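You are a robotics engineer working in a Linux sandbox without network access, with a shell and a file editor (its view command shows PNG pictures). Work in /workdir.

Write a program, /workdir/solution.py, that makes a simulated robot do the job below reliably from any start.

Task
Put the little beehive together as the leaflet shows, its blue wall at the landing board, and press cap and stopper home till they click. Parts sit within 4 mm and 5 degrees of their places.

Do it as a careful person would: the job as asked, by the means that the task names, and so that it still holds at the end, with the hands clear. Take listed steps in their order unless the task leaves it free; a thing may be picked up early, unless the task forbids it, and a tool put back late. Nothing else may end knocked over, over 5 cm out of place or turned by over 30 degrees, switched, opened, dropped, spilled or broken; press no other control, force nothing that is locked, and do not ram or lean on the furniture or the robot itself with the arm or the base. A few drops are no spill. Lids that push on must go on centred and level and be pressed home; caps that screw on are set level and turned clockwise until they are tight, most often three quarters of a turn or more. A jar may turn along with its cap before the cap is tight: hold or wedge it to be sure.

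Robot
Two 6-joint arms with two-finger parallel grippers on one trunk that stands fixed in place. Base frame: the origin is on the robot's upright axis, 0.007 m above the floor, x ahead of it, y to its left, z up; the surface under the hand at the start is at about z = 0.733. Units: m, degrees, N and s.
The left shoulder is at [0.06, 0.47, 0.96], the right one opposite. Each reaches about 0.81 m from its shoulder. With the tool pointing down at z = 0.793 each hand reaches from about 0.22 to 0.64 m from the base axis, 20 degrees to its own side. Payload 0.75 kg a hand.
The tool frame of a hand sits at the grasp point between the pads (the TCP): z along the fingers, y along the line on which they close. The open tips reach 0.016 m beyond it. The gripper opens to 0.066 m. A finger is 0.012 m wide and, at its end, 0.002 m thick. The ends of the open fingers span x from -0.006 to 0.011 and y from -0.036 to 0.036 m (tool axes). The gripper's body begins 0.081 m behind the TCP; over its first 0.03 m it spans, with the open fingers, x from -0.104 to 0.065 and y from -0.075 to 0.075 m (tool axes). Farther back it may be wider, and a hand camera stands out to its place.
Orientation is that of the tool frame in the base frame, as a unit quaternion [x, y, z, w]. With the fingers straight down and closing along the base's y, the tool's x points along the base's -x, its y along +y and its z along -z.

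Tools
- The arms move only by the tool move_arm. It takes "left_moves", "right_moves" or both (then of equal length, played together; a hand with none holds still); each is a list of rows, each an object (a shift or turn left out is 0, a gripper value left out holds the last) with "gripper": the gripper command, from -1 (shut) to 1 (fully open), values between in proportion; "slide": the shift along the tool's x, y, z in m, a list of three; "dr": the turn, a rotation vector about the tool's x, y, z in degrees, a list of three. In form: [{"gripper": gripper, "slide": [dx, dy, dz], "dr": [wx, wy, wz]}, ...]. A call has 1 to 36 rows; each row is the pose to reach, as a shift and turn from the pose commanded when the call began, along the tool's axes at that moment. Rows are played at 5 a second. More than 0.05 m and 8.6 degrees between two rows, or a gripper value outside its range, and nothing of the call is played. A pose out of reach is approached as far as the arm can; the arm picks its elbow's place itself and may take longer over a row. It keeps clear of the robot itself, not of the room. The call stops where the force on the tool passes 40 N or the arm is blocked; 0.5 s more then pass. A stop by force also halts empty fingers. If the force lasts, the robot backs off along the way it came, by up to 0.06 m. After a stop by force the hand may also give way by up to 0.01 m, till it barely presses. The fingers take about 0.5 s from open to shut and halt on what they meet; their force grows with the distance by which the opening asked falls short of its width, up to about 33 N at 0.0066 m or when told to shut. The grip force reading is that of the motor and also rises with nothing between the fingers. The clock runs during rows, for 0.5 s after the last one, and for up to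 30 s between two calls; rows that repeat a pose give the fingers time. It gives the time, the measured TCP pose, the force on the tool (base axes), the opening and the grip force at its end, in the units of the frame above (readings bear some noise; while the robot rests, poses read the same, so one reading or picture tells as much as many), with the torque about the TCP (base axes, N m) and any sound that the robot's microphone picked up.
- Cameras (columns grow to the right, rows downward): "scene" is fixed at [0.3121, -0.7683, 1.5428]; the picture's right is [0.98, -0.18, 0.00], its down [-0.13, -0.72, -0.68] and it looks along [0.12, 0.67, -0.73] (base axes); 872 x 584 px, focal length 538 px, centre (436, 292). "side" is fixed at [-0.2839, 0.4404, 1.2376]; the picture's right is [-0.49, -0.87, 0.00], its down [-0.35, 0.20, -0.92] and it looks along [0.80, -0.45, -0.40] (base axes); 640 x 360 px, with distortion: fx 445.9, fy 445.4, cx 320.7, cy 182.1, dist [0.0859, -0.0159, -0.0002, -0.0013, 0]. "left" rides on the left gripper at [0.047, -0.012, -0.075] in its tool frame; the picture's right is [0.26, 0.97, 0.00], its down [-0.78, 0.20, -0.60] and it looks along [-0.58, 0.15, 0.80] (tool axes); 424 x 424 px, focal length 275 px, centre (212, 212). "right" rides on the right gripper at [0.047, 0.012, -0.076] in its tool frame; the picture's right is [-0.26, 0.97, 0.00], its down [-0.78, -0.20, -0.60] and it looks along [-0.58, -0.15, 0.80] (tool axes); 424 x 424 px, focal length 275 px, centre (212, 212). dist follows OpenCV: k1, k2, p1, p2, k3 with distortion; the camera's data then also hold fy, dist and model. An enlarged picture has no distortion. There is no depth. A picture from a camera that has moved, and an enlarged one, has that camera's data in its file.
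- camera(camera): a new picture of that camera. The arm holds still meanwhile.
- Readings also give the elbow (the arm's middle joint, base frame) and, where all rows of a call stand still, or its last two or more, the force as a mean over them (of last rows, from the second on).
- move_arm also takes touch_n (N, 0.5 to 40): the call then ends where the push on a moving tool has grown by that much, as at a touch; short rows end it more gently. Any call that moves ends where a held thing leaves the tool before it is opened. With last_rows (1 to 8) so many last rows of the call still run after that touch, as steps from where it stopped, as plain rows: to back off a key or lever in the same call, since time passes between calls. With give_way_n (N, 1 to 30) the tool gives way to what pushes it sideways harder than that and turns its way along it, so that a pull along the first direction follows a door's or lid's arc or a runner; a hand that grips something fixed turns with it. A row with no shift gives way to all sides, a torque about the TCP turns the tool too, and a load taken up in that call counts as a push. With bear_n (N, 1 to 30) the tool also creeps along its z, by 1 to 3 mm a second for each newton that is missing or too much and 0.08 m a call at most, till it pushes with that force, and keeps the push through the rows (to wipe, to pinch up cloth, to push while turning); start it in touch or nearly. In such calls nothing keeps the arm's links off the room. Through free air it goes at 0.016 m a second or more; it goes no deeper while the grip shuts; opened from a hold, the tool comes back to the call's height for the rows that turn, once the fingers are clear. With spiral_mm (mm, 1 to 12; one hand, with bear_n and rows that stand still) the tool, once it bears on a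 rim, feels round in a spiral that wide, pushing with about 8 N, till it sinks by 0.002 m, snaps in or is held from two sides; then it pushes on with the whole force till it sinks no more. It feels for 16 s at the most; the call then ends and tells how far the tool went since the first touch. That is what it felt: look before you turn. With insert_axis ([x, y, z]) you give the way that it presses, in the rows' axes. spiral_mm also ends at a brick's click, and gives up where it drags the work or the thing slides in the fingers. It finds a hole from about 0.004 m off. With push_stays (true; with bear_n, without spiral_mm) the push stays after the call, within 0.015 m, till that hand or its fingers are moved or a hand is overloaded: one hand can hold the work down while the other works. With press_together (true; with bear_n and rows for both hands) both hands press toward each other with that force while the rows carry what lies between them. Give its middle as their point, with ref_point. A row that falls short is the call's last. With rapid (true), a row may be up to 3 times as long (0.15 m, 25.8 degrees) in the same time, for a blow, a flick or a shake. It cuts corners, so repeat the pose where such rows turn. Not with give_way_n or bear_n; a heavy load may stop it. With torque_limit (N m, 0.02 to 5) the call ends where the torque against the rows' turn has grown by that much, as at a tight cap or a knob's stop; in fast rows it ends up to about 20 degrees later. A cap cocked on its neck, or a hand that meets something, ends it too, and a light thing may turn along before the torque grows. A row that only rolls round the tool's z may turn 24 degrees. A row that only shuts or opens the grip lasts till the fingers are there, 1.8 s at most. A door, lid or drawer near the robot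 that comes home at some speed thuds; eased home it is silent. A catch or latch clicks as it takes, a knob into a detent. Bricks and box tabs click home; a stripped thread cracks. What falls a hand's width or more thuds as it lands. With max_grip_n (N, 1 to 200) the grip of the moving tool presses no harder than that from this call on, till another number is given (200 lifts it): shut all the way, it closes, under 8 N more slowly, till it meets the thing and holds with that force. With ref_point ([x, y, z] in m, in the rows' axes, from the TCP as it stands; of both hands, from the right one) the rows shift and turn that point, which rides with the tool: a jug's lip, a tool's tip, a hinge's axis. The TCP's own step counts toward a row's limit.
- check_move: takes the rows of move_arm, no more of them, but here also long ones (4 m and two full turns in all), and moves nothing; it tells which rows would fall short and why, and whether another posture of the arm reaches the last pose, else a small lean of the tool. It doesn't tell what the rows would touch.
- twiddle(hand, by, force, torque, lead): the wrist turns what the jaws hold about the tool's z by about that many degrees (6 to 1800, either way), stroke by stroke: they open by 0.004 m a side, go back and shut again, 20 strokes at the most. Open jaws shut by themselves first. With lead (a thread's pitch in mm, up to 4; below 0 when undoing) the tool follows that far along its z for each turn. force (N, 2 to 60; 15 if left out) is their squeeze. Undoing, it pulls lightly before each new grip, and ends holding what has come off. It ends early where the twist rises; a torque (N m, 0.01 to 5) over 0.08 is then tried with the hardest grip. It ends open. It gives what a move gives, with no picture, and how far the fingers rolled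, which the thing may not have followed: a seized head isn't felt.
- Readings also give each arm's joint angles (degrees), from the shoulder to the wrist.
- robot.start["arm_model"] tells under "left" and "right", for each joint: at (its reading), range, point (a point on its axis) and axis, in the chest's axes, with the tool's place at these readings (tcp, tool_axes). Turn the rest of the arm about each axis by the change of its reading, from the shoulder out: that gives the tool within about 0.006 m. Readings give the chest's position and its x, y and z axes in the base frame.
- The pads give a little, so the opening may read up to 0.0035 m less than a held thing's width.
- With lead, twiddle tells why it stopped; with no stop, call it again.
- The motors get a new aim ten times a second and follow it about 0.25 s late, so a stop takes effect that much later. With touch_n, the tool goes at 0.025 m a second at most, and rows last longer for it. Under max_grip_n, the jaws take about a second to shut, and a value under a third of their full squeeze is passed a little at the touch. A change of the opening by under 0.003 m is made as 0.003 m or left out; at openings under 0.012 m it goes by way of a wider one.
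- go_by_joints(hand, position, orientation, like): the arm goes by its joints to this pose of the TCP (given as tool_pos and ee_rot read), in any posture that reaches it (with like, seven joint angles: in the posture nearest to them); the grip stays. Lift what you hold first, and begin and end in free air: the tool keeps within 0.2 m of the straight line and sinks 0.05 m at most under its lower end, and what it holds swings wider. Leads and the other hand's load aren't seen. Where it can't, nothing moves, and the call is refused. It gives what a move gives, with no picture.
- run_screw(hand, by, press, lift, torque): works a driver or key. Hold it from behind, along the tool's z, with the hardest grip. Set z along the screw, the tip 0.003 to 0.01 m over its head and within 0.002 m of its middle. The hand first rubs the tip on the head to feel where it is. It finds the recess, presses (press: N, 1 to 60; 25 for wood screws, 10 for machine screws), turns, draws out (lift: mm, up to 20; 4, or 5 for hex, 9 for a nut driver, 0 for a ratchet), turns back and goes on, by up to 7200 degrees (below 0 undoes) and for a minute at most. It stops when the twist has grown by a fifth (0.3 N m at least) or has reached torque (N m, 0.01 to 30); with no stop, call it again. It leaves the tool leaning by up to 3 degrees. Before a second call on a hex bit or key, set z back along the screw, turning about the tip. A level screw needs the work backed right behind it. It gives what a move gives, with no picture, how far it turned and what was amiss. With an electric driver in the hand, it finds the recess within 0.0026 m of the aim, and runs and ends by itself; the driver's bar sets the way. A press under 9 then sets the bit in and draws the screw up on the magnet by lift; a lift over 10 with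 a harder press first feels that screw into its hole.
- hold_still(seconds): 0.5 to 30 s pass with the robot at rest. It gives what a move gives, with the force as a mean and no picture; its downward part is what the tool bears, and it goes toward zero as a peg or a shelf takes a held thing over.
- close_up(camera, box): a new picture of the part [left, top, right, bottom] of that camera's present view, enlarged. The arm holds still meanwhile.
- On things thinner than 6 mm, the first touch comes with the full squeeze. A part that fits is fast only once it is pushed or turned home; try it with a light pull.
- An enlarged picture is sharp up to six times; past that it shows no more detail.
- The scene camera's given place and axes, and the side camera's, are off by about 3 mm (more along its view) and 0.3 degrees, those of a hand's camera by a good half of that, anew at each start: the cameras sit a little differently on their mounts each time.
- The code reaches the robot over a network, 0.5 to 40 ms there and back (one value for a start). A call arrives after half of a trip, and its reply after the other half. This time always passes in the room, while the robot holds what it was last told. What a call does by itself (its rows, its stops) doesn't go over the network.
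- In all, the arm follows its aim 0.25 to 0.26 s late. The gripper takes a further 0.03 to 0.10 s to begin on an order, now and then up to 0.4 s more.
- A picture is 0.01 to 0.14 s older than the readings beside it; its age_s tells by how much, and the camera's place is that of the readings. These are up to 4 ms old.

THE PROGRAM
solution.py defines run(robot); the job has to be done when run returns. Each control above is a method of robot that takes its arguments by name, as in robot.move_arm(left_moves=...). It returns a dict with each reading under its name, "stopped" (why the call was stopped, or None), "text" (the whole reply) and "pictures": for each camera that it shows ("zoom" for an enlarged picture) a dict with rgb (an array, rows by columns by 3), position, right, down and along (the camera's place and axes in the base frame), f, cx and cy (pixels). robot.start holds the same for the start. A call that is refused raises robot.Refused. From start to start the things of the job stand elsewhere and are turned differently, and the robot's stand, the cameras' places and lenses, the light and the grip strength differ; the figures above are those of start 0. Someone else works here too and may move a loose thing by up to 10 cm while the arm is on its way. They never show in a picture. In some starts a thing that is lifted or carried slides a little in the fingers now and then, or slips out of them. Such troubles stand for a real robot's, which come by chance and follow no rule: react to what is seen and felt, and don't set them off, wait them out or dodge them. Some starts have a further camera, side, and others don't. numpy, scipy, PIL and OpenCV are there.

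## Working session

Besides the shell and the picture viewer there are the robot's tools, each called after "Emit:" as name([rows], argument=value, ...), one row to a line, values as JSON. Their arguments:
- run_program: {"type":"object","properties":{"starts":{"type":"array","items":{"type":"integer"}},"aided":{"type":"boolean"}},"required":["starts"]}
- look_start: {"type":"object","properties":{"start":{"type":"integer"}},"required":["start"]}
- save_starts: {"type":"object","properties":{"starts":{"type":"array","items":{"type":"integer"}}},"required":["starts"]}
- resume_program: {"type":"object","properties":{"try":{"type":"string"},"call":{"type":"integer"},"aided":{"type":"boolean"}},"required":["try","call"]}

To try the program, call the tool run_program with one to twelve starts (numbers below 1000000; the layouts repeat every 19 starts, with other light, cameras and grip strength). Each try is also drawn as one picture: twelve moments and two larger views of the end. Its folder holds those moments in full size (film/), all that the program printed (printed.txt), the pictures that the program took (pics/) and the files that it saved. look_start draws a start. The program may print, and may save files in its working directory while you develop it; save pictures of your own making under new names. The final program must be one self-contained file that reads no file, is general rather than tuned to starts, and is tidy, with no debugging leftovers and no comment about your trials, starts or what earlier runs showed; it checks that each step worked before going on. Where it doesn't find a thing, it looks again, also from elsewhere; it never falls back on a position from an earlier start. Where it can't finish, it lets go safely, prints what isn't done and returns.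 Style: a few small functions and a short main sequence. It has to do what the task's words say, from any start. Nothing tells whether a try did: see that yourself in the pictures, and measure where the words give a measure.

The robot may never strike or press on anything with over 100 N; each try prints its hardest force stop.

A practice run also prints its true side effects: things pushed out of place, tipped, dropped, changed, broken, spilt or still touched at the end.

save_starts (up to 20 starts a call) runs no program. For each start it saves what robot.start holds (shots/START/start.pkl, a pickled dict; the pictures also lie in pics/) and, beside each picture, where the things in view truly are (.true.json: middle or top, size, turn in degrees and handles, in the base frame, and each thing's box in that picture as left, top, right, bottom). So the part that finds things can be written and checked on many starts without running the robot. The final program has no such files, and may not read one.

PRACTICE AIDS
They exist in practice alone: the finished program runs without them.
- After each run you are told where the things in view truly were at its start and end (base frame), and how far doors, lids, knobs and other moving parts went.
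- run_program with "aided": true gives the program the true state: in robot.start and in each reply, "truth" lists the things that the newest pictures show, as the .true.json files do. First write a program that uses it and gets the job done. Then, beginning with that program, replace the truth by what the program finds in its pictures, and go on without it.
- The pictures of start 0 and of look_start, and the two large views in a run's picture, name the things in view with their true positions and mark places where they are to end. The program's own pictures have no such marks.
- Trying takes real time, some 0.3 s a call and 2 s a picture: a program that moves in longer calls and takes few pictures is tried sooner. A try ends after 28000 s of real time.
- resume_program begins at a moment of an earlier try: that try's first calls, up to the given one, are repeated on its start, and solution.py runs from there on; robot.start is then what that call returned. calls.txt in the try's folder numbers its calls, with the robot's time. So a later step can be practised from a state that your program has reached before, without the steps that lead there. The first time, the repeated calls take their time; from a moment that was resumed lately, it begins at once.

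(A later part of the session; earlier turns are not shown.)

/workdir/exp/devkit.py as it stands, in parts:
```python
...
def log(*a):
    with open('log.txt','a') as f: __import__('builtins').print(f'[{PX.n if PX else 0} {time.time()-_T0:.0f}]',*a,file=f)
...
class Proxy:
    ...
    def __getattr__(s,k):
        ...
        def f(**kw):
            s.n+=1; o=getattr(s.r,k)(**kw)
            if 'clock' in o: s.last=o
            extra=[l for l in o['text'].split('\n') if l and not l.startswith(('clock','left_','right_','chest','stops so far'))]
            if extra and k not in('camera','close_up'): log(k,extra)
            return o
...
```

View /workdir/runs/026_start107/film.png

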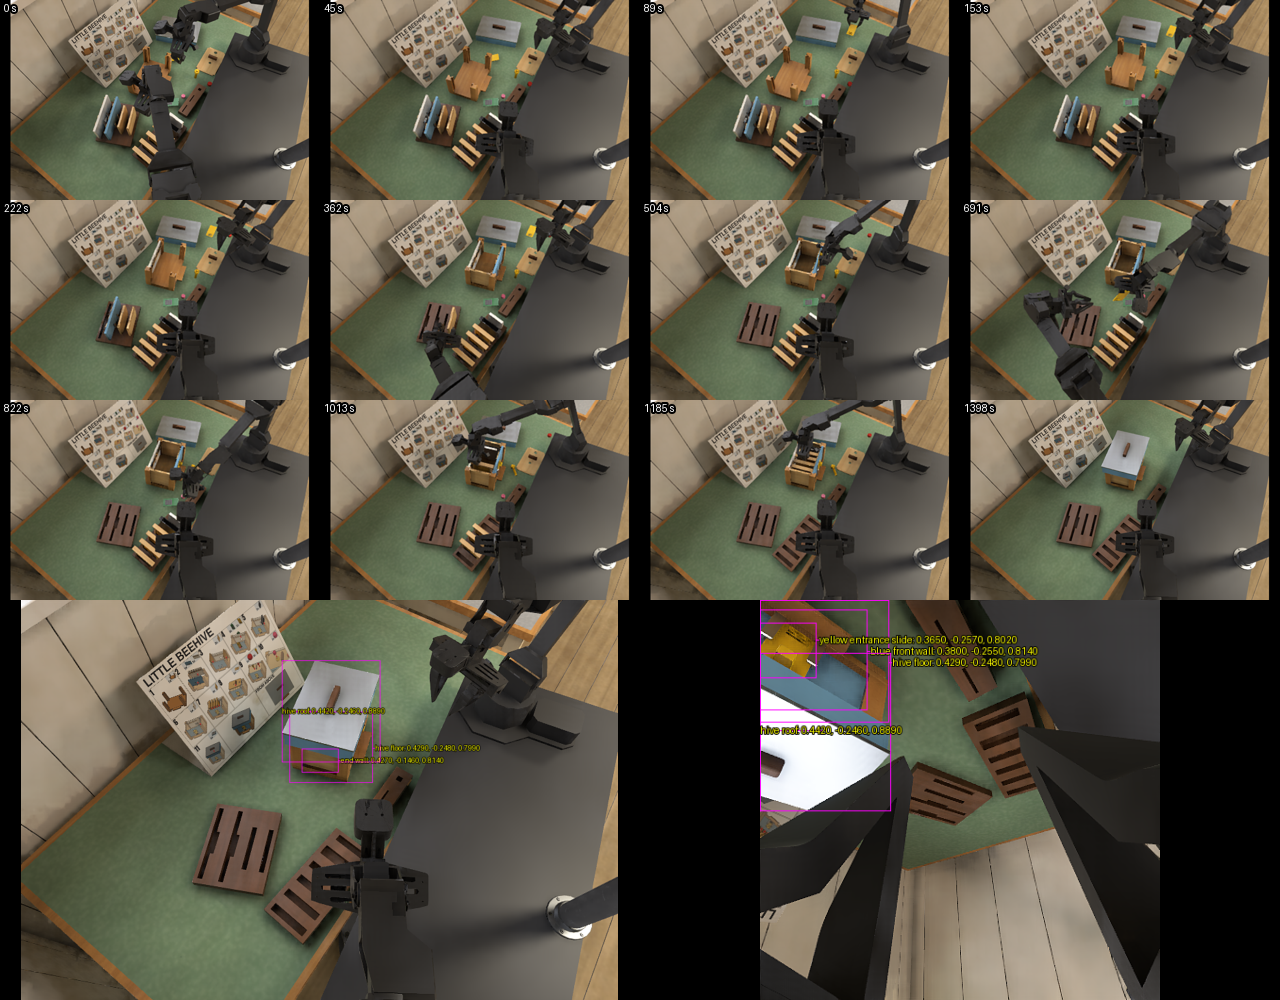

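```bash
cd /workdir; cat lq; ./lq 026_start107 | cut -c1-190 | grep -v "^.\{0,12\} \(look\|settle\|SEIZE\|find\|glance\)" | head -170
```

```text
#!/bin/bash
# lq RUN [from [to]]: short log
awk -v a=${2:-0} -v b=${3:-99999} '{n=substr($1,2)+0} n>=a&&n<=b' runs/$1/log.txt | grep -v "\] settle\|\] find\|\] glance\|SEIZE\|  down \| press \|\] look .* 0\.[2-9][0-9]/" | sed 's/ at \[.*//; s/  */ /g; s/ call [0-9]* clock.*//; s/ cpu.*//' | cut -c1-${W:-150}
[1 2] move_arm ["left joints allow a turn about the tool's z of: [170.0, -170.0]"]
[2 4] move_arm ["right joints allow a turn about the tool's z of: [170.0, -170.0]"]
[38 37] move_arm ["right joints allow a turn about the tool's z of: [170.0, -170.0]"]
[56 59] move_arm ["right joints allow a turn about the tool's z of: [130.0, -210.0]"]
[68 71] move_arm ["right joints allow a turn about the tool's z of: [250.0, -90.0]"]
[76 80] move_arm ["right joints allow a turn about the tool's z of: [170.0, -170.0]"]
[77 81] move_arm ["left joints allow a turn about the tool's z of: [170.0, -170.0]"]
[81 85] move_arm ["left joints allow a turn about the tool's z of: [210.0, -130.0]"]
[85 91] move_arm ["left joints allow a turn about the tool's z of: [90.0, -250.0]"]
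[87 95] move_arm ["left joints allow a turn about the tool's z of: [170.0, -170.0]"]
[87 95] SNAP FILL 0 white wall
[87 98] drag plan floor cost 19.6 merit 12.7 from 24.5 [-37.1 -96.6 -0.9] 7 ['yellow slide']
[87 98] SET_ASIDE yellow slide
[90 113] PINCH right yellow slide lean 0
[91 117] move_arm ["right joints allow a turn about the tool's z of: [180.0, -160.0]"]
[96 120] move_arm ["right joints allow a turn about the tool's z of: [180.0, -160.0]"]
[101 122] move_arm ["right joints allow a turn about the tool's z of: [180.0, -160.0]"]
[102 123] move_arm ["right joints allow a turn about the tool's z of: [180.0, -160.0]"]
[103 123] move_arm ["right joints allow a turn about the tool's z of: [180.0, -160.0]"]
[104 124] move_arm ["right joints allow a turn about the tool's z of: [180.0, -160.0]"]
[105 126] move_arm ["right joints allow a turn about the tool's z of: [180.0, -160.0]"]
[110 131] move_arm ["right joints allow a turn about the tool's z of: [310.0, -40.0]"]
[115 135] move_arm ["right joints allow a turn about the tool's z of: [310.0, -40.0]"]
[116 135] move_arm ["right joints allow a turn about the tool's z of: [310.0, -40.0]"]
[117 136] move_arm ["right joints allow a turn about the tool's z of: [310.0, -40.0]"]
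[121 139] SET_ASIDE stopper
[123 142] PINCH right stopper lean 0
[124 146] move_arm ["right joints allow a turn about the tool's z of: [150.0, -200.0]"]
[128 149] move_arm ["right joints allow a turn about the tool's z of: [150.0, -190.0]"]
[132 150] move_arm ["right joints allow a turn about the tool's z of: [20.0, -30.0]"]
[133 151] move_arm ["right joints allow a turn about the tool's z of: [40.0, -50.0]"]
[134 154] move_arm ["right joints allow a turn about the tool's z of: [140.0, -200.0]"]
[138 159] move_arm ["right joints allow a turn about the tool's z of: [190.0, -150.0]"]
[142 162] move_arm ["right joints allow a turn about the tool's z of: [190.0, -160.0]"]
[143 163] move_arm ["right joints allow a turn about the tool's z of: [190.0, -160.0]"]
[144 164] move_arm ["right joints allow a turn about the tool's z of: [190.0, -160.0]"]
[147 165] PINCH right floor lean 0
[148 168] move_arm ["right joints allow a turn about the tool's z of: [140.0, -200.0]"]
[153 172] move_arm ["right joints allow a turn about the tool's z of: [150.0, -200.0]"]
[158 174] move_arm ["right joints allow a turn about the tool's z of: [150.0, -200.0]"]
[159 175] move_arm ["right joints allow a turn about the tool's z of: [150.0, -200.0]"]
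[160 175] move_arm ["right joints allow a turn about the tool's z of: [150.0, -200.0]"]
[161 176] move_arm ["right joints allow a turn about the tool's z of: [150.0, -200.0]"]
[162 178] move_arm ["right joints allow a turn about the tool's z of: [150.0, -190.0]"]
[162 178] pulled [ 7. 8. -0.7] gap 27.799999999999997 lead 5.0 short (3-6j)
[163 179] move_arm ["right joints allow a turn about the tool's z of: [150.0, -190.0]"]
[168 185] move_arm ["right joints allow a turn about the tool's z of: [160.0, -190.0]"]
[168 185] pulled [8.4 6.1 0.4] gap 27.799999999999997 lead 9.132328411399184 short (5+3j)
[169 186] move_arm ["right joints allow a turn about the tool's z of: [160.0, -190.0]"]
[174 191] move_arm ["right joints allow a turn about the tool's z of: [160.0, -180.0]"]
[174 191] pulled [ 6.8 5.2 -0.1] gap 27.799999999999997 lead 4.552418205226026 short (1-0j)
[175 191] move_arm ["right joints allow a turn about the tool's z of: [160.0, -180.0]"]
[180 196] move_arm ["right joints allow a turn about the tool's z of: [160.0, -180.0]"]
[181 196] move_arm ["right joints allow a turn about the tool's z of: [160.0, -180.0]"]
[185 199] DRAGGED [-9.7 4.2 0.1 0. 0. 4.3]
[188 207] move_arm ["right joints allow a turn about the tool's z of: [170.0, -170.0]"]
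[188 207] PINCH left white wall lean 0
[189 210] move_arm ["left joints allow a turn about the tool's z of: [70.0, -270.0]"]
[195 213] move_arm ["left joints allow a turn about the tool's z of: [70.0, -270.0]"]
[200 216] move_arm ["left joints allow a turn about the tool's z of: [70.0, -270.0]"]
[201 217] move_arm ["left joints allow a turn about the tool's z of: [70.0, -270.0]"]
[202 218] move_arm ["left joints allow a turn about the tool's z of: [70.0, -270.0]"]
[203 220] move_arm ["left joints allow a turn about the tool's z of: [80.0, -270.0]"]
[208 228] move_arm ["left joints allow a turn about the tool's z of: [170.0, -170.0]"]
[208 228] PINCH right white wall lean 0
[209 234] move_arm ["right joints allow a turn about the tool's z of: [80.0, -260.0]"]
[214 236] move_arm ["right joints allow a turn about the tool's z of: [80.0, -260.0]"]
[218 239] move_arm ["right joints allow a turn about the tool's z of: [80.0, -260.0]"]
[219 240] move_arm ["right joints allow a turn about the tool's z of: [80.0, -260.0]"]
[220 240] move_arm ["right joints allow a turn about the tool's z of: [80.0, -260.0]"]
[221 241] move_arm ["right joints allow a turn about the tool's z of: [80.0, -260.0]"]
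[222 242] move_arm ["left joints allow a turn about the tool's z of: [170.0, -170.0]"]
[223 244] move_arm ["left joints allow a turn about the tool's z of: [170.0, -170.0]"]
[224 246] move_arm ["left joints allow a turn about the tool's z of: [170.0, -170.0]"]
[224 246] SET_IN right white wall
[225 254] move_arm ["right joints allow a turn about the tool's z of: [220.0, -120.0]"]
[226 256] move_arm ["right joints allow a turn about the tool's z of: [230.0, -110.0]"]
[232 260] move_arm ["right joints allow a turn about the tool's z of: [230.0, -110.0]"]
[237 264] move_arm ["right joints allow a turn about the tool's z of: [230.0, -110.0]"]
[238 264] move_arm ["right joints allow a turn about the tool's z of: [230.0, -110.0]"]
[239 265] move_arm ["right joints allow a turn about the tool's z of: [230.0, -110.0]"]
[240 266] move_arm ["right joints allow a turn about the tool's z of: [230.0, -110.0]"]
[241 266] move_arm ["right joints allow a turn about the tool's z of: [230.0, -110.0]"]
[242 267] move_arm ["right joints allow a turn about the tool's z of: [230.0, -110.0]"]
[243 268] move_arm ["right joints allow a turn about the tool's z of: [230.0, -110.0]"]
[244 268] move_arm ["right joints allow a turn about the tool's z of: [230.0, -110.0]"]
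[245 269] move_arm ["right joints allow a turn about the tool's z of: [230.0, -110.0]"]
[246 270] move_arm ["right joints allow a turn about the tool's z of: [230.0, -110.0]"]
[250 272] mouth [ 0.1 -0.3 96.7 -0.1 0.1 -0. ] -8.232527827001476 [0. 0.]
[251 276] move_arm ["right joints allow a turn about the tool's z of: [230.0, -110.0]"]
[256 280] move_arm ["right joints allow a turn about the tool's z of: [230.0, -110.0]"]
[257 280] move_arm ["right joints allow a turn about the tool's z of: [230.0, -110.0]"]
[261 282] SEATED white wall [ 0.8 -0.6 -0.3] [-0. -0.1 0.1] False
[261 282] SNAP FILL 1 blue wall
[264 287] move_arm ["right joints allow a turn about the tool's z of: [170.0, -170.0]"]
[264 287] PINCH left blue wall lean 0
[265 290] move_arm ["left joints allow a turn about the tool's z of: [70.0, -280.0]"]
[271 293] move_arm ["left joints allow a turn about the tool's z of: [70.0, -270.0]"]
[276 296] move_arm ["left joints allow a turn about the tool's z of: [70.0, -280.0]"]
[277 297] move_arm ["left joints allow a turn about the tool's z of: [70.0, -280.0]"]
[278 299] move_arm ["left joints allow a turn about the tool's z of: [70.0, -270.0]"]
[283 306] move_arm ["left joints allow a turn about the tool's z of: [170.0, -170.0]"]
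[283 306] PINCH right blue wall lean 0
[284 313] move_arm ["right joints allow a turn about the tool's z of: [90.0, -250.0]"]
[289 316] move_arm ["right joints allow a turn about the tool's z of: [90.0, -250.0]"]
[293 319] move_arm ["right joints allow a turn about the tool's z of: [90.0, -250.0]"]
[294 319] move_arm ["right joints allow a turn about the tool's z of: [90.0, -250.0]"]
[295 320] move_arm ["right joints allow a turn about the tool's z of: [90.0, -250.0]"]
[296 321] move_arm ["left joints allow a turn about the tool's z of: [170.0, -170.0]"]
[297 323] move_arm ["left joints allow a turn about the tool's z of: [170.0, -170.0]"]
[298 326] move_arm ["left joints allow a turn about the tool's z of: [170.0, -170.0]"]
[298 326] SET_IN right blue wall
[299 329] move_arm ["right joints allow a turn about the tool's z of: [70.0, -280.0]"]
[305 333] move_arm ["right joints allow a turn about the tool's z of: [70.0, -280.0]"]
[310 337] move_arm ["right joints allow a turn about the tool's z of: [70.0, -280.0]"]
[311 338] move_arm ["right joints allow a turn about the tool's z of: [70.0, -280.0]"]
[312 338] move_arm ["right joints allow a turn about the tool's z of: [70.0, -280.0]"]
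[313 339] move_arm ["right joints allow a turn about the tool's z of: [70.0, -280.0]"]
[314 340] move_arm ["right joints allow a turn about the tool's z of: [70.0, -280.0]"]
[315 341] move_arm ["right joints allow a turn about the tool's z of: [70.0, -270.0]"]
[319 344] mouth [ 1. 0.3 98. -0.1 0.1 -0. ] -6.861578729153848 [0. 0.]
[320 348] move_arm ["right joints allow a turn about the tool's z of: [70.0, -270.0]"]
[325 351] move_arm ["right joints allow a turn about the tool's z of: [70.0, -270.0]"]
[326 352] move_arm ["right joints allow a turn about the tool's z of: [70.0, -270.0]"]
[330 354] SEATED blue wall [-0.7 -0.1 0.1] [-0.1 -0.2 0.1] False
[330 354] SNAP FILL 2 end wall
[333 360] move_arm ["right joints allow a turn about the tool's z of: [170.0, -170.0]"]
[333 360] PINCH left end wall lean 0
[334 365] move_arm ["left joints allow a turn about the tool's z of: [240.0, -100.0]"]
[335 365] move_arm ["left joints allow a turn about the tool's z of: [230.0, -110.0]"]
[341 369] move_arm ["left joints allow a turn about the tool's z of: [230.0, -110.0]"]
[346 371] move_arm ["left joints allow a turn about the tool's z of: [230.0, -120.0]"]
[347 372] move_arm ["left joints allow a turn about the tool's z of: [230.0, -120.0]"]
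[348 372] move_arm ["left joints allow a turn about the tool's z of: [230.0, -120.0]"]
[349 373] move_arm ["left joints allow a turn about the tool's z of: [230.0, -120.0]"]
[350 375] move_arm ["left joints allow a turn about the tool's z of: [230.0, -110.0]"]
[355 380] move_arm ["left joints allow a turn about the tool's z of: [260.0, -80.0]"]
[355 380] PINCH right end wall lean 0
[356 383] move_arm ["right joints allow a turn about the tool's z of: [180.0, -160.0]"]
[362 386] move_arm ["right joints allow a turn about the tool's z of: [180.0, -160.0]"]
[367 389] move_arm ["right joints allow a turn about the tool's z of: [180.0, -160.0]"]
[368 390] move_arm ["right joints allow a turn about the tool's z of: [180.0, -160.0]"]
[369 391] move_arm ["right joints allow a turn about the tool's z of: [180.0, -160.0]"]
[370 392] move_arm ["left joints allow a turn about the tool's z of: [260.0, -80.0]"]
[371 393] move_arm ["left joints allow a turn about the tool's z of: [260.0, -80.0]"]
[372 399] move_arm ["left joints allow a turn about the tool's z of: [170.0, -170.0]"]
[373 400] move_arm ["left joints allow a turn about the tool's z of: [170.0, -170.0]"]
[373 400] SET_IN right end wall
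[374 403] move_arm ["right joints allow a turn about the tool's z of: [130.0, -210.0]"]
[380 407] move_arm ["right joints allow a turn about the tool's z of: [130.0, -210.0]"]
[385 410] move_arm ["right joints allow a turn about the tool's z of: [130.0, -210.0]"]
[386 411] move_arm ["right joints allow a turn about the tool's z of: [130.0, -210.0]"]
[387 411] move_arm ["right joints allow a turn about the tool's z of: [130.0, -210.0]"]
[388 412] move_arm ["right joints allow a turn about the tool's z of: [130.0, -210.0]"]
[389 413] move_arm ["right joints allow a turn about the tool's z of: [130.0, -210.0]"]
[390 413] move_arm ["right joints allow a turn about the tool's z of: [130.0, -210.0]"]
[391 414] move_arm ["right joints allow a turn about the tool's z of: [130.0, -210.0]"]
[392 415] move_arm ["right joints allow a turn about the tool's z of: [130.0, -210.0]"]
[393 415] move_arm ["right joints allow a turn about the tool's z of: [130.0, -210.0]"]
[394 416] move_arm ["right joints allow a turn about the tool's z of: [130.0, -210.0]"]
[395 416] move_arm ["right joints allow a turn about the tool's z of: [130.0, -210.0]"]
[396 417] move_arm ["right joints allow a turn about the tool's z of: [130.0, -210.0]"]
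[397 418] move_arm ["right joints allow a turn about the tool's z of: [130.0, -210.0]"]
[401 420] mouth [-0.5 -0.1 94.8 0.1 -0.1 0.2] -10.024562842272402 [0. 0.]
[402 424] move_arm ["right joints allow a turn about the tool's z of: [130.0, -220.0]"]
[407 428] move_arm ["right joints allow a turn about the tool's z of: [130.0, -220.0]"]
[408 428] move_arm ["right joints allow a turn about the tool's z of: [130.0, -220.0]"]
[412 430] SEATED end wall [-0.4 0.2 0.2] [-0.3 -0.1 0.1] False
[412 430] SNAP FILL 3 end wall
[415 434] move_arm ["right joints allow a turn about the tool's z of: [170.0, -170.0]"]
```

```bash
cd /workdir && sed -i "s/if l and not l.startswith(('clock'/if l and 'joints allow' not in l and not l.startswith(('clock'/" exp/devkit.py && cat > lq <<'E'
#!/bin/bash
# lq RUN [from [to]]: short log
awk -v a=${2:-0} -v b=${3:-99999} '{n=substr($1,2)+0} n>=a&&n<=b' runs/$1/log.txt | sed 's/,\? \?"[a-z]* joints allow[^"]*"//' | grep -v "move_arm \[\]\|\] settle\|\] find\|\] glance\|SEIZE\|  down \| press \|\] look .* 0\.[2-9][0-9]/" | sed 's/ at \[.*//; s/  */ /g; s/ call [0-9]* clock.*//; s/ cpu.*//; s/\(\.[0-9]\)[0-9]\{3,\}/\1/g' | cut -c1-${W:-150}
E
./lq 026_start107 480 1700
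```

```text
[484 501] SEATED end wall [ 0.1 -0.2 0.3] [-0.4 -0.1 -0.1] False
[484 501] SNAP FILL 4 yellow slide
[485 502] PINCH right yellow slide lean 0
[502 520] PINCH left yellow slide lean 0
[521 549] PINCH right yellow slide lean 0
[538 569] SET_IN right yellow slide
[550 586] look yellow slide 0.10/331 moved [-8.8 -2.1 -1.3 -2. 6.9 0.7] 4 views all 0.41
[566 601] look yellow slide 0.13/309 moved [-2.6 -0.7 -0.3 -0.7 2.1 -0. ] 4 views all 0.40
[566 601] mouth [-4.7 -2.2 37.2 -1. 2.3 -1.1] -10.4 [0. 0.]
[571 605] look yellow slide 0.13/261 moved [ 0.6 0.3 0.3 0.2 -0.3 0.1] 4 views all 0.39
[577 610] look yellow slide 0.14/255 moved [ 0.3 -0.9 0.5 1.4 -0.6 1.1] 4 views all 0.41
[580 612] look yellow slide 0.17/233 moved [ 0.5 -0.4 0.6 1. -0.1 1.2] 3 views all 0.41
[583 615] look yellow slide 0.16/262 moved [ 1.7 0.4 0.9 0.6 -0.8 1.3] 3 views all 0.41
[586 617] look yellow slide 0.17/230 moved [ 0.1 -0. 0. 0. 0. 0.1] 3 views all 0.42
[586 617] SEATED yellow slide [ 1. -0.9 11.8] [1. 0. 1.1] False
[586 617] PRINT the yellow slide does not sit right
[586 617] RECOVER
[589 623] move_arm [, 'heard: thud']
[596 627] look yellow slide 0.07/497 moved [-5.6 -3.9 -1.8 0.1 -1.5 -0.7] 3 views all 0.38
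[597 628] look cage 0.07/109 moved [ 5.1 7.5 -0.5 0. 0. -0. ] 1 views all 0.42
[597 628] look stopper 0.00/0 moved [0. 0. 0. 0. 0. 0.] 0 views all 0.00
[617 646] SNAP FILL 4 yellow slide
[619 648] PINCH right yellow slide lean 0
[633 663] PINCH left yellow slide lean 0
[651 682] PINCH right yellow slide lean 0
[667 702] SET_IN right yellow slide
[679 722] look yellow slide 0.09/312 moved [-3. -0.6 -0.9 -0.9 4.4 0.2] 4 views all 0.39
[684 727] move_arm [, 'stopped in row 1 (right hand): the force on the tool passed its limit at 40 N (the readings are from after the stop); the comma
[684 727] PRINT stopped in row 1 (right hand): the force on the tool passed its limit at 40 N (the readings are from after the stop); the commanded po
[684 727] RECOVER
[696 736] look yellow slide 0.12/340 moved [-25.3 -3. 0.3 -2.1 22.7 0.8] 3 views all 0.40
[699 738] look yellow slide 0.06/447 moved [-12.7 -0.4 9.3 1. 10. -0.6] 3 views all 0.37
[702 740] look yellow slide 0.09/345 moved [ -4.3 -2.6 -18.2 -3.5 16.3 -1.6] 3 views all 0.38
[705 744] look yellow slide 0.07/450 moved [ 1.2 1.3 -5.4 1.9 -12.7 -0.4] 3 views all 0.37
[708 746] look yellow slide 0.05/503 moved [ -6.2 -0.4 -10.8 0.1 9.9 -0.4] 3 views all 0.35
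[715 758] SNAP FILL 4 yellow slide
[715 758] SET_IN right yellow slide
[726 772] look yellow slide 0.16/277 moved [-0.3 0. 0.1 -0.1 0.3 -0.1] 4 views all 0.41
[733 777] move_arm [, 'stopped in row 1 (right hand): the force on the tool passed its limit at 40 N (the readings are from after the stop); the comma
[733 777] PRINT stopped in row 1 (right hand): the force on the tool passed its limit at 40 N (the readings are from after the stop); the commanded po
[733 777] RECOVER
[736 780] move_arm [, 'heard: thud']
[742 787] look stopper 0.00/0 moved [0. 0. 0. 0. 0. 0.] 0 views all 0.00
[752 798] SNAP FILL 4 yellow slide
[754 800] PINCH right yellow slide lean 5
[769 819] PINCH left yellow slide lean 0
[781 831] look yellow slide 0.17/487 moved [ 7.7 -4.6 0.5 -2.5 -6. -1.5] 4 views all 0.39
[786 836] PRINT the fingers missed the yellow slide
[786 836] RECOVER
[801 856] SNAP FILL 4 yellow slide
[802 863] PINCH left yellow slide lean 0
[820 883] PINCH right yellow slide lean 0
[839 899] SET_IN right yellow slide
[846 910] move_arm [, 'stopped in row 5 (right hand): the force on the tool passed its limit at 41 N (the readings are from after the stop); the comma
[846 910] PRINT stopped in row 5 (right hand): the force on the tool passed its limit at 41 N (the readings are from after the stop); the commanded po
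[846 910] RECOVER
[865 929] SNAP FILL 4 yellow slide
[865 930] SET_IN right yellow slide
[883 950] mouth [ 0.2 0.5 40.5 0.2 0.2 0. ] -7.4 [0. 0.]
[894 958] SEATED yellow slide [-0.8 0.1 0.1] [-0.1 -0.2 -1.1] False
[894 958] SNAP FILL 5 green slide
[897 962] PINCH right green slide lean 0
[918 981] PINCH left green slide lean 0
[935 1000] PINCH right green slide lean 0
[951 1015] SET_IN right green slide
[973 1035] mouth [-0.4 0.8 46.3 0. 0. -0.1] -8.7 [0. 0.]
[984 1042] SEATED green slide [ 0.4 -0.4 0.2] [-0.5 0.4 0.2] False
[984 1042] SNAP FILL 6 feeder
[986 1044] PINCH right feeder lean 0
[1002 1057] SET_IN right feeder
[1025 1079] mouth [-0.4 -0.2 11.4 0.1 0.4 -0. ] -6.7 [0. 0.]
[1036 1087] SEATED feeder [-0.9 0.3 -0.1] [-1.1 -0.3 -0.1] False
[1036 1087] SNAP FILL 7 slab
[1038 1090] PINCH right slab lean 0
[1054 1101] SET_IN right slab
[1069 1115] mouth [-0.6 0.7 76.2 0. 0.1 0.3] -5.7 [0. 0.]
[1080 1123] SEATED slab [0.7 1.5 1.1] [-1.2 -0.1 0.4] False
[1080 1123] SNAP FILL 8 frame
[1083 1128] PINCH left frame lean 0
[1105 1150] PINCH right frame lean 0
[1122 1167] SET_IN right frame
[1139 1183] mouth [-0.5 0.1 9.3 -0.4 0.1 -0.3] -9.0 [0. 0.]
[1150 1191] SEATED frame [ 0.5 1.1 -0.3] [-0.2 -0.2 -0.2] False
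[1150 1191] SNAP FILL 9 frame
[1153 1195] PINCH left frame lean 0
[1173 1209] PINCH right frame lean 0
[1189 1225] SET_IN right frame
[1209 1245] mouth [ 1.1 -0.9 11. -0.2 0.2 -0. ] -7.3 [0. 0.]
[1220 1253] SEATED frame [ 1.2 -0.5 -0. ] [ 0.1 -0.1 0.2] False
[1220 1253] SNAP FILL 10 frame
[1223 1257] PINCH left frame lean 0
[1244 1276] PINCH right frame lean 0
[1260 1292] SET_IN right frame
[1282 1314] mouth [-0.6 -0.6 11.6 -0.6 0.3 0.2] -6.5 [0. 0.]
[1293 1322] SEATED frame [ 0.7 0.4 -0.3] [0.1 0. 0.2] False
[1293 1322] SNAP FILL 11 frame
[1295 1324] PINCH right frame lean 10
[1312 1337] SET_IN right frame
[1332 1357] mouth [ 1.1 -1.9 10.5 -1.6 -0.1 -0.1] -7.7 [0. 0.]
[1343 1367] SEATED frame [ 0.6 -0.9 -0. ] [-0. 0.2 0. ] False
[1343 1367] SNAP FILL 12 crown board
[1344 1369] PINCH right crown board lean 0
[1360 1383] SET_IN right crown board
[1376 1400] mouth [ 2.1 1. 4.9 0.9 -4.5 0.1] -0.1 [0. 0.]
[1388 1413] mouth [-2. -0.6 6.2 -0.3 3.7 0.5] 0.2 [-1.3 -0.6]
[1408 1429] mouth [ 0.6 1.7 2.3 1. 0.3 -0.1] -5.8 [ 0.4 -0. ]
[1419 1439] SEATED crown board [-0.2 0.8 -0.1] [0.1 0.2 0. ] False
[1419 1439] SNAP FILL 13 cage
[1421 1441] PINCH right cage lean 0
[1441 1460] SET_IN right cage
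[1456 1486] mouth [ 0. -0.3 43.2 0.1 0.3 -0. ] -8.7 [0. 0.]
[1465 1498] SEATED cage [-0.4 0.5 0.2] [ 0.6 0.4 -0. ] False
[1465 1498] SNAP FILL 14 stopper
[1465 1498] look stopper 0.00/0 moved [0. 0. 0. 0. 0. 0.] 0 views all 0.00
[1465 1498] PINCH right stopper lean 0
[1481 1512] SET_IN right stopper
[1497 1529] mouth [-0.2 -1. 0.5 -0.1 -0.1 -0.2] -4.1 [0. 0.]
[1507 1545] move_arm [, 'heard: snap']
[1514 1551] SEATED stopper [ 0.6 0.5 -0.4] [ 0.1 0.4 -0. ] True
[1514 1551] SNAP FILL 15 cap
[1516 1553] PINCH right cap lean -5
[1531 1566] SET_IN right cap
[1550 1588] mouth [-0.7 0.4 1.6 0.3 0.4 -0.1] -6.3 [0. 0.]
[1559 1607] move_arm [, 'heard: snap']
[1566 1614] SEATED cap [0.3 0.3 0.4] [-0. 0.2 0. ] True
[1566 1614] SNAP FILL 16 roof
[1568 1616] PINCH right roof lean 0
[1587 1630] SET_IN right roof
[1602 1647] mouth [-0.5 0.4 5.8 0.2 -0. -0.2] -7.7 [0. 0.]
[1613 1657] SEATED roof [0.5 0.5 1.9] [-0.1 0. -0.2] False
[1614 1659] SNAP END
[1614 1659] PRINT missing []
```

```bash
cd /workdir && cat lk.py zo.py; grep "SET_IN right yellow\|PINCH.*yellow" runs/026_start107/log.txt | cut -c1-200; awk '{n=substr($1,2)+0} n>=520&&n<=566' runs/026_start107/log.txt | grep "look\|SEIZE" | cut -c1-200; python3 lk.py 026_start107 550
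```

```text
"""python3 lk.py RUNDIR [call numbers...] : overlays of looks"""
from dev import *
import os
def load(f):
    d=pickle.load(open(f,'rb')); V=[]
    for v in d['views']: V.append(View(dict(rgb=cv2.imdecode(v['rgb'],1),f=v['f'],cx=v['c'][0]+.5,cy=v['c'][1]+.5,right=0,down=0,along=0),v['T']))
    B=[Body(n,SHAPES[n],T) for n,T,_ in d['bodies']]; R=[]; k=0
    for n,T in d['robot']:
        R.append(Body(n,FINGERS[(-1,1)[k%2]] if n=='finger' else PALM if n=='palm' else LINK,T)); k+=n=='finger'
    return V,B,R,d
if __name__=='__main__':
    ims=[]
    for a in sys.argv[2:]:
        n,_,which=a.partition(':')
        V,B,R,d=load(f'{glob.glob("runs/"+sys.argv[1])[0]}/look{int(n):04d}.pkl')
        for k,v in enumerate(V):
            if which and str(k) not in which: continue
            im=overlay(v,B,R,spacing=4)
            if im.shape[1]>500: im=cv2.resize(im[:,144:728],(424,424),interpolation=cv2.INTER_AREA)
            ims.append(im)
    if os.path.exists('v/a.jpg'): os.remove('v/a.jpg')
    mont(ims,'v/a.jpg',3 if len(ims)>4 else 2,float(os.environ.get('K',1)))
"""python3 zo.py RUN radius_mm call:view ... : crops about the looked-at part"""
from lk import *
ims=[]
for a in sys.argv[3:]:
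    n,k=a.split(':')
    V,B,R,d=load(glob.glob(f'runs/{sys.argv[1]}*/look{int(n):04d}.pkl')[0]); b=B[d['part']]
    for j in k:
        v=V[int(j)]; px=v.project(b.middle)[0]; r=v.f*float(sys.argv[2])*MM/v.project(b.middle)[1]; K=200/r
        im=overlay(v,B,R,k=K,spacing=2); c=(px*K).astype(int)+400
        ims.append(cv2.copyMakeBorder(im,400,400,400,400,0)[c[1]-200:c[1]+200,c[0]-200:c[0]+200])
os.remove('v/a.jpg'); mont(ims,'v/a.jpg',3,1)
[90 113] PINCH right yellow slide lean 0 at [ 0.  -5.5 68. ] z [-0.  -1.  -0.3] y [-1.  0.  0.] 44.0 q [ 17.1  27.4 116.1  -0.5  34.3 -13.6]
[485 502] PINCH right yellow slide lean 0 at [ 0.  -2.5 74. ] z [-0.  -1.  -0.3] y [ 1. -0. -0.] 44.0 q [-42.8  23.  123.4   3.5  35.   43.2]
[502 520] PINCH left yellow slide lean 0 at [15.  -1.5 27. ] z [-1.   0.  -0.3] y [0. 1. 0.] 3.0 q [-69.6  36.8  64.4  32.9  43.5  71.2]
[521 549] PINCH right yellow slide lean 0 at [  0.  -12.5  72. ] z [ 0.  0. -1.] y [1. 0. 0.] 15.0 q [47.7 21.5 77.6 -8.6 43.2 68.1]
[538 569] SET_IN right yellow slide at [  0.  -12.5  72.7] z [-0.  0. -1.] y [ 1. -0.  0.]
[619 648] PINCH right yellow slide lean 0 at [ 0. -9. 72.] z [ 0.  1. -0.] y [ 0. -0. -1.] 15.7 q [  49.7   24.8  122.4   -1.2   32.3 -124.4]
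[633 663] PINCH left yellow slide lean 0 at [-15.   -1.5  27. ] z [1. 0. 0.] y [0. 1. 0.] 3.0 q [-25.3  21.4  88.1 -45.2  80.3  17.7]
[651 682] PINCH right yellow slide lean 0 at [  0.  -12.5  72. ] z [ 0.  0. -1.] y [1. 0. 0.] 15.0 q [ 21.1  24.2  84.6  53.3  78.4 138.6]
[667 702] SET_IN right yellow slide at [ -0.  -12.8  72.9] z [ 0.  0. -1.] y [ 1. -0. -0.]
[715 758] SET_IN right yellow slide at [ -0.6 -10.3  47. ] z [ 0.1  0.3 -1. ] y [ 1.  -0.   0.1]
[754 800] PINCH right yellow slide lean 5 at [-0.3 -2.5 74. ] z [-0.  -0.9 -0.5] y [-1.   0.   0.1] 44.0 q [ 58.9  25.8 121.3 -27.6  42.5 132.8]
[769 819] PINCH left yellow slide lean 0 at [15.  -1.5 27. ] z [-1.  0. -0.] y [0. 1. 0.] 3.0 q [-35.7  42.   69.2 -59.3  94.8 -97.6]
[802 863] PINCH left yellow slide lean 0 at [-15.   -1.5  27. ] z [ 1.   0.  -0.3] y [ 0. -1.  0.] 3.0 q [-24.3  21.3  88.5 -41.7  64.2 -55.1]
[820 883] PINCH right yellow slide lean 0 at [  0.  -12.5  72. ] z [ 0.  0. -1.] y [1. 0. 0.] 15.0 q [ 88.3  37.2  73.7 -65.1  86.4   0.9]
[839 899] SET_IN right yellow slide at [ -0.  -11.5  71.3] z [-0.  0. -1.] y [ 1. -0.  0.]
[865 930] SET_IN right yellow slide at [-1.8 -9.8 60.4] z [-0.1  0.5 -0.9] y [ 1.  -0.  -0.1]
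[527 555] look yellow slide 0.49/552 moved [-0.  -0.  -0.2  0.  -0.   0.2] 5 views all 0.49 cpu 0.5
[532 558] look yellow slide 0.45/438 moved [ 0.   0.2 -0.1  0.1  0.   0.1] 4 views all 0.50 cpu 0.4
[535 561] SEIZE right gap 14.9
[545 581] look yellow slide 0.37/399 moved [-6.6 -5.9 20.5 -3.8  4.6 -2.8] 5 views all 0.42 cpu 0.7
[550 586] look yellow slide 0.10/331 moved [-8.8 -2.1 -1.3 -2.   6.9  0.7] 4 views all 0.41 cpu 0.6
[566 601] look yellow slide 0.13/309 moved [-2.6 -0.7 -0.3 -0.7  2.1 -0. ] 4 views all 0.40 cpu 0.6
```

View /workdir/v/a.jpg

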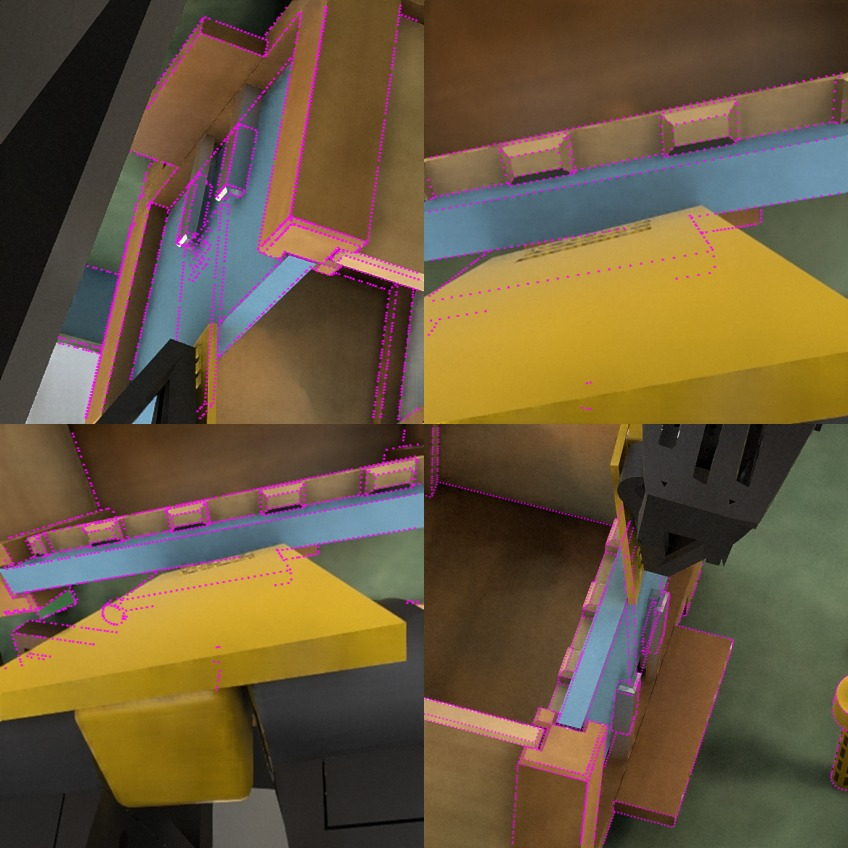

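```bash
cd /workdir && ./lq 026_start100 0 800
```

```text
[86 85] SNAP FILL 0 white wall
[86 89] drag plan floor cost 34.8 merit 21.2 from 229.8 [-115.1 -75.5 -20.8] 16 ['yellow slide', 'cage', 'cap']
[86 89] SET_ASIDE cage
[91 95] PINCH right cage lean 0
[120 119] SET_ASIDE yellow slide
[123 129] PINCH right yellow slide lean 0
[152 153] SET_ASIDE cap
[154 155] PINCH right cap lean 0
[182 178] PINCH right floor lean 0
[195 189] pulled [11.5 1.8 -2.1] gap 27.9 lead 5.0 short 5j
[201 196] pulled [ 8.4 3.3 -5.5] gap 27.9 lead 6.5 short (1-0j)
[207 203] pulled [ 8.5 6.4 -5.5] gap 27.9 lead 4.8 short (1+1j)
[213 210] pulled [ 7.1 5.7 -6. ] gap 27.9 lead 3.6 short (1-4j)
[219 216] pulled [ 7.1 5.4 -6.3] gap 27.9 lead 6.2 short (1-2j)
[230 224] DRAGGED [-9.4 7.3 0.2 0. 0. 4.7]
[230 230] drag plan wall rack cost 11.2 merit 6.6 from 55.7 [ 0.4 90.2 -49.9] 11 []
[231 235] PINCH left end wall lean 24
[247 248] pulled [ 0.8 -9.3 6. ] gap 13.2 lead 5.0 short (16+25j)
[256 259] pulled [-12.2 0.3 2.4] gap 11.4 lead 27.1 short (-8+0j)
[265 269] pulled [-14.2 -0.7 1.5] gap 11.4 lead 25.9 short (-6+5j)
[273 278] pulled [11.4 -5.1 4.1] gap 9.5 lead 29.2 short (4+0j)
[278 282] look wall rack 0.12/229 moved [ 4.3 6.2 -2.4 0. 0. 3.4] 4 views all 0.20
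[283 287] look wall rack 0.15/188 moved [-0.2 0.7 0.3 0. 0. 0.2] 3 views all 0.19
[289 295] DRAGGED [ 5.7 -21.9 -1.1 0. 0. 3.4]
[289 298] drag plan wall rack cost 8.9 merit 5.5 from 9.2 [-25.2 5. -14.1] 3 []
[289 298] PINCH left white wall lean 24
[301 313] pulled [13.5 -8.5 -3.8] gap 9.2 lead 5.0 short (1-2j)
[309 319] look white wall 0.10/576 moved [-1.6 -1.5 2.2 -0. -3.7 -0.8] 3 views all 0.14
[310 321] pulled [ 15.2 -10. -2.7] gap 9.2 lead 3.2 short (-5-0j)
[318 327] look white wall 0.07/531 moved [ 0.8 -0.3 0.9 -0.6 4.7 -1.8] 3 views all 0.13
[321 329] look white wall 0.08/577 moved [-0.1 -3.3 2.2 -3.1 -0.7 1.1] 3 views all 0.12
[321 329] PRINT the white wall is not where it was
[321 329] RECOVER
[334 342] look white wall 0.10/761 moved [ 3.1 0.7 -4.8 0.6 -2.9 3.2] 3 views all 0.14
[337 344] look blue wall 0.07/786 moved [ 0.3 0.9 1.3 -8.3 -0.3 -0.1] 3 views all 0.20
[342 350] look end wall 0.16/436 moved [-0.7 -0.3 -1.1 9.8 -5.7 2.8] 2 views all 0.29
[385 433] SNAP FILL 0 white wall
[390 442] look white wall 0.14/519 moved [ 0.3 -0.2 -1.6 0.2 0.6 -0.4] 5 views all 0.33
[390 442] PINCH left white wall lean -5
[395 447] look white wall 0.13/780 moved [ 0.1 -0.1 -1.9 0.2 1.7 -0.9] left [ 0.1 -0.5 -0.1 0. -0.1 0.1] 4 views all 0.25
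[400 450] look white wall 0.13/683 moved [-0.1 -0.2 -0.1 -0.1 0.2 0. ] 4 views all 0.22
[403 454] PRINT the fingers do not get round the white wall
[403 454] RECOVER
[416 466] look white wall 0.19/455 moved [-2. -1.2 1.7 8.7 -0.5 0.7] 3 views all 0.31
[418 468] look end wall 0.06/167 moved [ 0.6 -1.7 0.3 21.6 2.5 1.8] 2 views all 0.31
[467 536] SNAP FILL 0 white wall
[472 546] look white wall 0.19/470 moved [-1.4 -0.5 1.5 -0.8 1.1 -0.6] 5 views all 0.33
[472 546] PINCH left white wall lean 0
[477 551] look white wall 0.14/772 moved [ 0. -1.3 -2.7 0.3 -4.3 2.2] 4 views all 0.25
[482 554] look white wall 0.15/542 moved [-0. -0.6 -0.1 -0.3 0.6 -0.3] 4 views all 0.25
[485 558] PRINT the fingers missed the white wall
[485 558] RECOVER
[495 568] look wall rack 0.18/373 moved [-2. 14.9 0. 0. 0. -2. ] 3 views all 0.30
[505 574] SNAP FILL 0 white wall
[508 582] PINCH left white wall lean 0
[516 590] look white wall 0.17/564 moved [ 0.4 -0.5 -0.1 -0.2 1. -0.3] 3 views all 0.23
[520 595] move_arm ["left hand out of reach, approached as far as the arm can: row 1 (row 1: the arm can't take that pose from this posture; short by 
[520 595] PRINT the fingers missed the white wall
[520 595] RECOVER
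[530 605] look wall rack 0.18/363 moved [-0.1 0.4 0.1 0. 0. -0.2] 3 views all 0.36
[530 605] SNAP FILL 0 white wall
[533 613] PINCH left white wall lean 5
[538 618] look white wall 0.15/698 moved [ 0.5 -1.2 2. -2.1 0.1 0.1] left [ 0.2 -0.6 0.1 -0. 0. -0.1] 4 views all 0.21
[542 621] look white wall 0.17/697 moved [ 0. 0. 0.1 -0.1 -0.4 0.2] 3 views all 0.18
[554 633] look wall rack 0.07/348 moved [ -9.6 -11.3 -0.3 0. 0. -0.3] 3 views all 0.27
[554 633] PRINT the wall rack is not where it was
[554 633] RECOVER
[561 643] move_arm [, 'stopped in row 5 (left hand): the force on the tool passed its limit at 40 N (the readings are from after the stop); the comman
[561 643] PRINT stopped in row 5 (left hand): the force on the tool passed its limit at 40 N (the readings are from after the stop); the commanded pos
[561 643] RECOVER
[576 666] look wall rack 0.08/349 moved [ 0.2 -3.9 0.1 0. 0. 2.7] 3 views all 0.18
[582 670] look blue wall 0.01/595 moved [ 0.1 4.1 -0.3 -0. 0. -0.7] 3 views all 0.05
[589 676] look end wall 0.12/359 moved [ 0.7 20.7 -0.4 -4.7 10.8 11.1] 3 views all 0.20
[593 679] look cap 0.00/0 moved [0. 0. 0. 0. 0. 0.] 1 views all 0.52
[662 797] SNAP FILL 0 white wall
[663 804] PINCH right white wall lean 0
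[680 823] SET_IN right white wall
[700 837] mouth [-0.2 2.5 99.1 0.4 -0.4 0.2] -5.1 [0. 0.]
[711 846] SEATED white wall [ 0.2 0.2 -0.6] [-0. 0. -0.] False
[711 846] SNAP FILL 1 blue wall
[711 846] PRINT the blue wall is not to be seen
[711 846] RECOVER
[719 853] look end wall 0.14/376 moved [-1.7 0.5 1.2 -0.6 -1.8 1. ] 3 views all 0.34
[793 960] SNAP FILL 1 blue wall
[796 967] PRINT the blue wall is out of reach
[796 967] RECOVER
```

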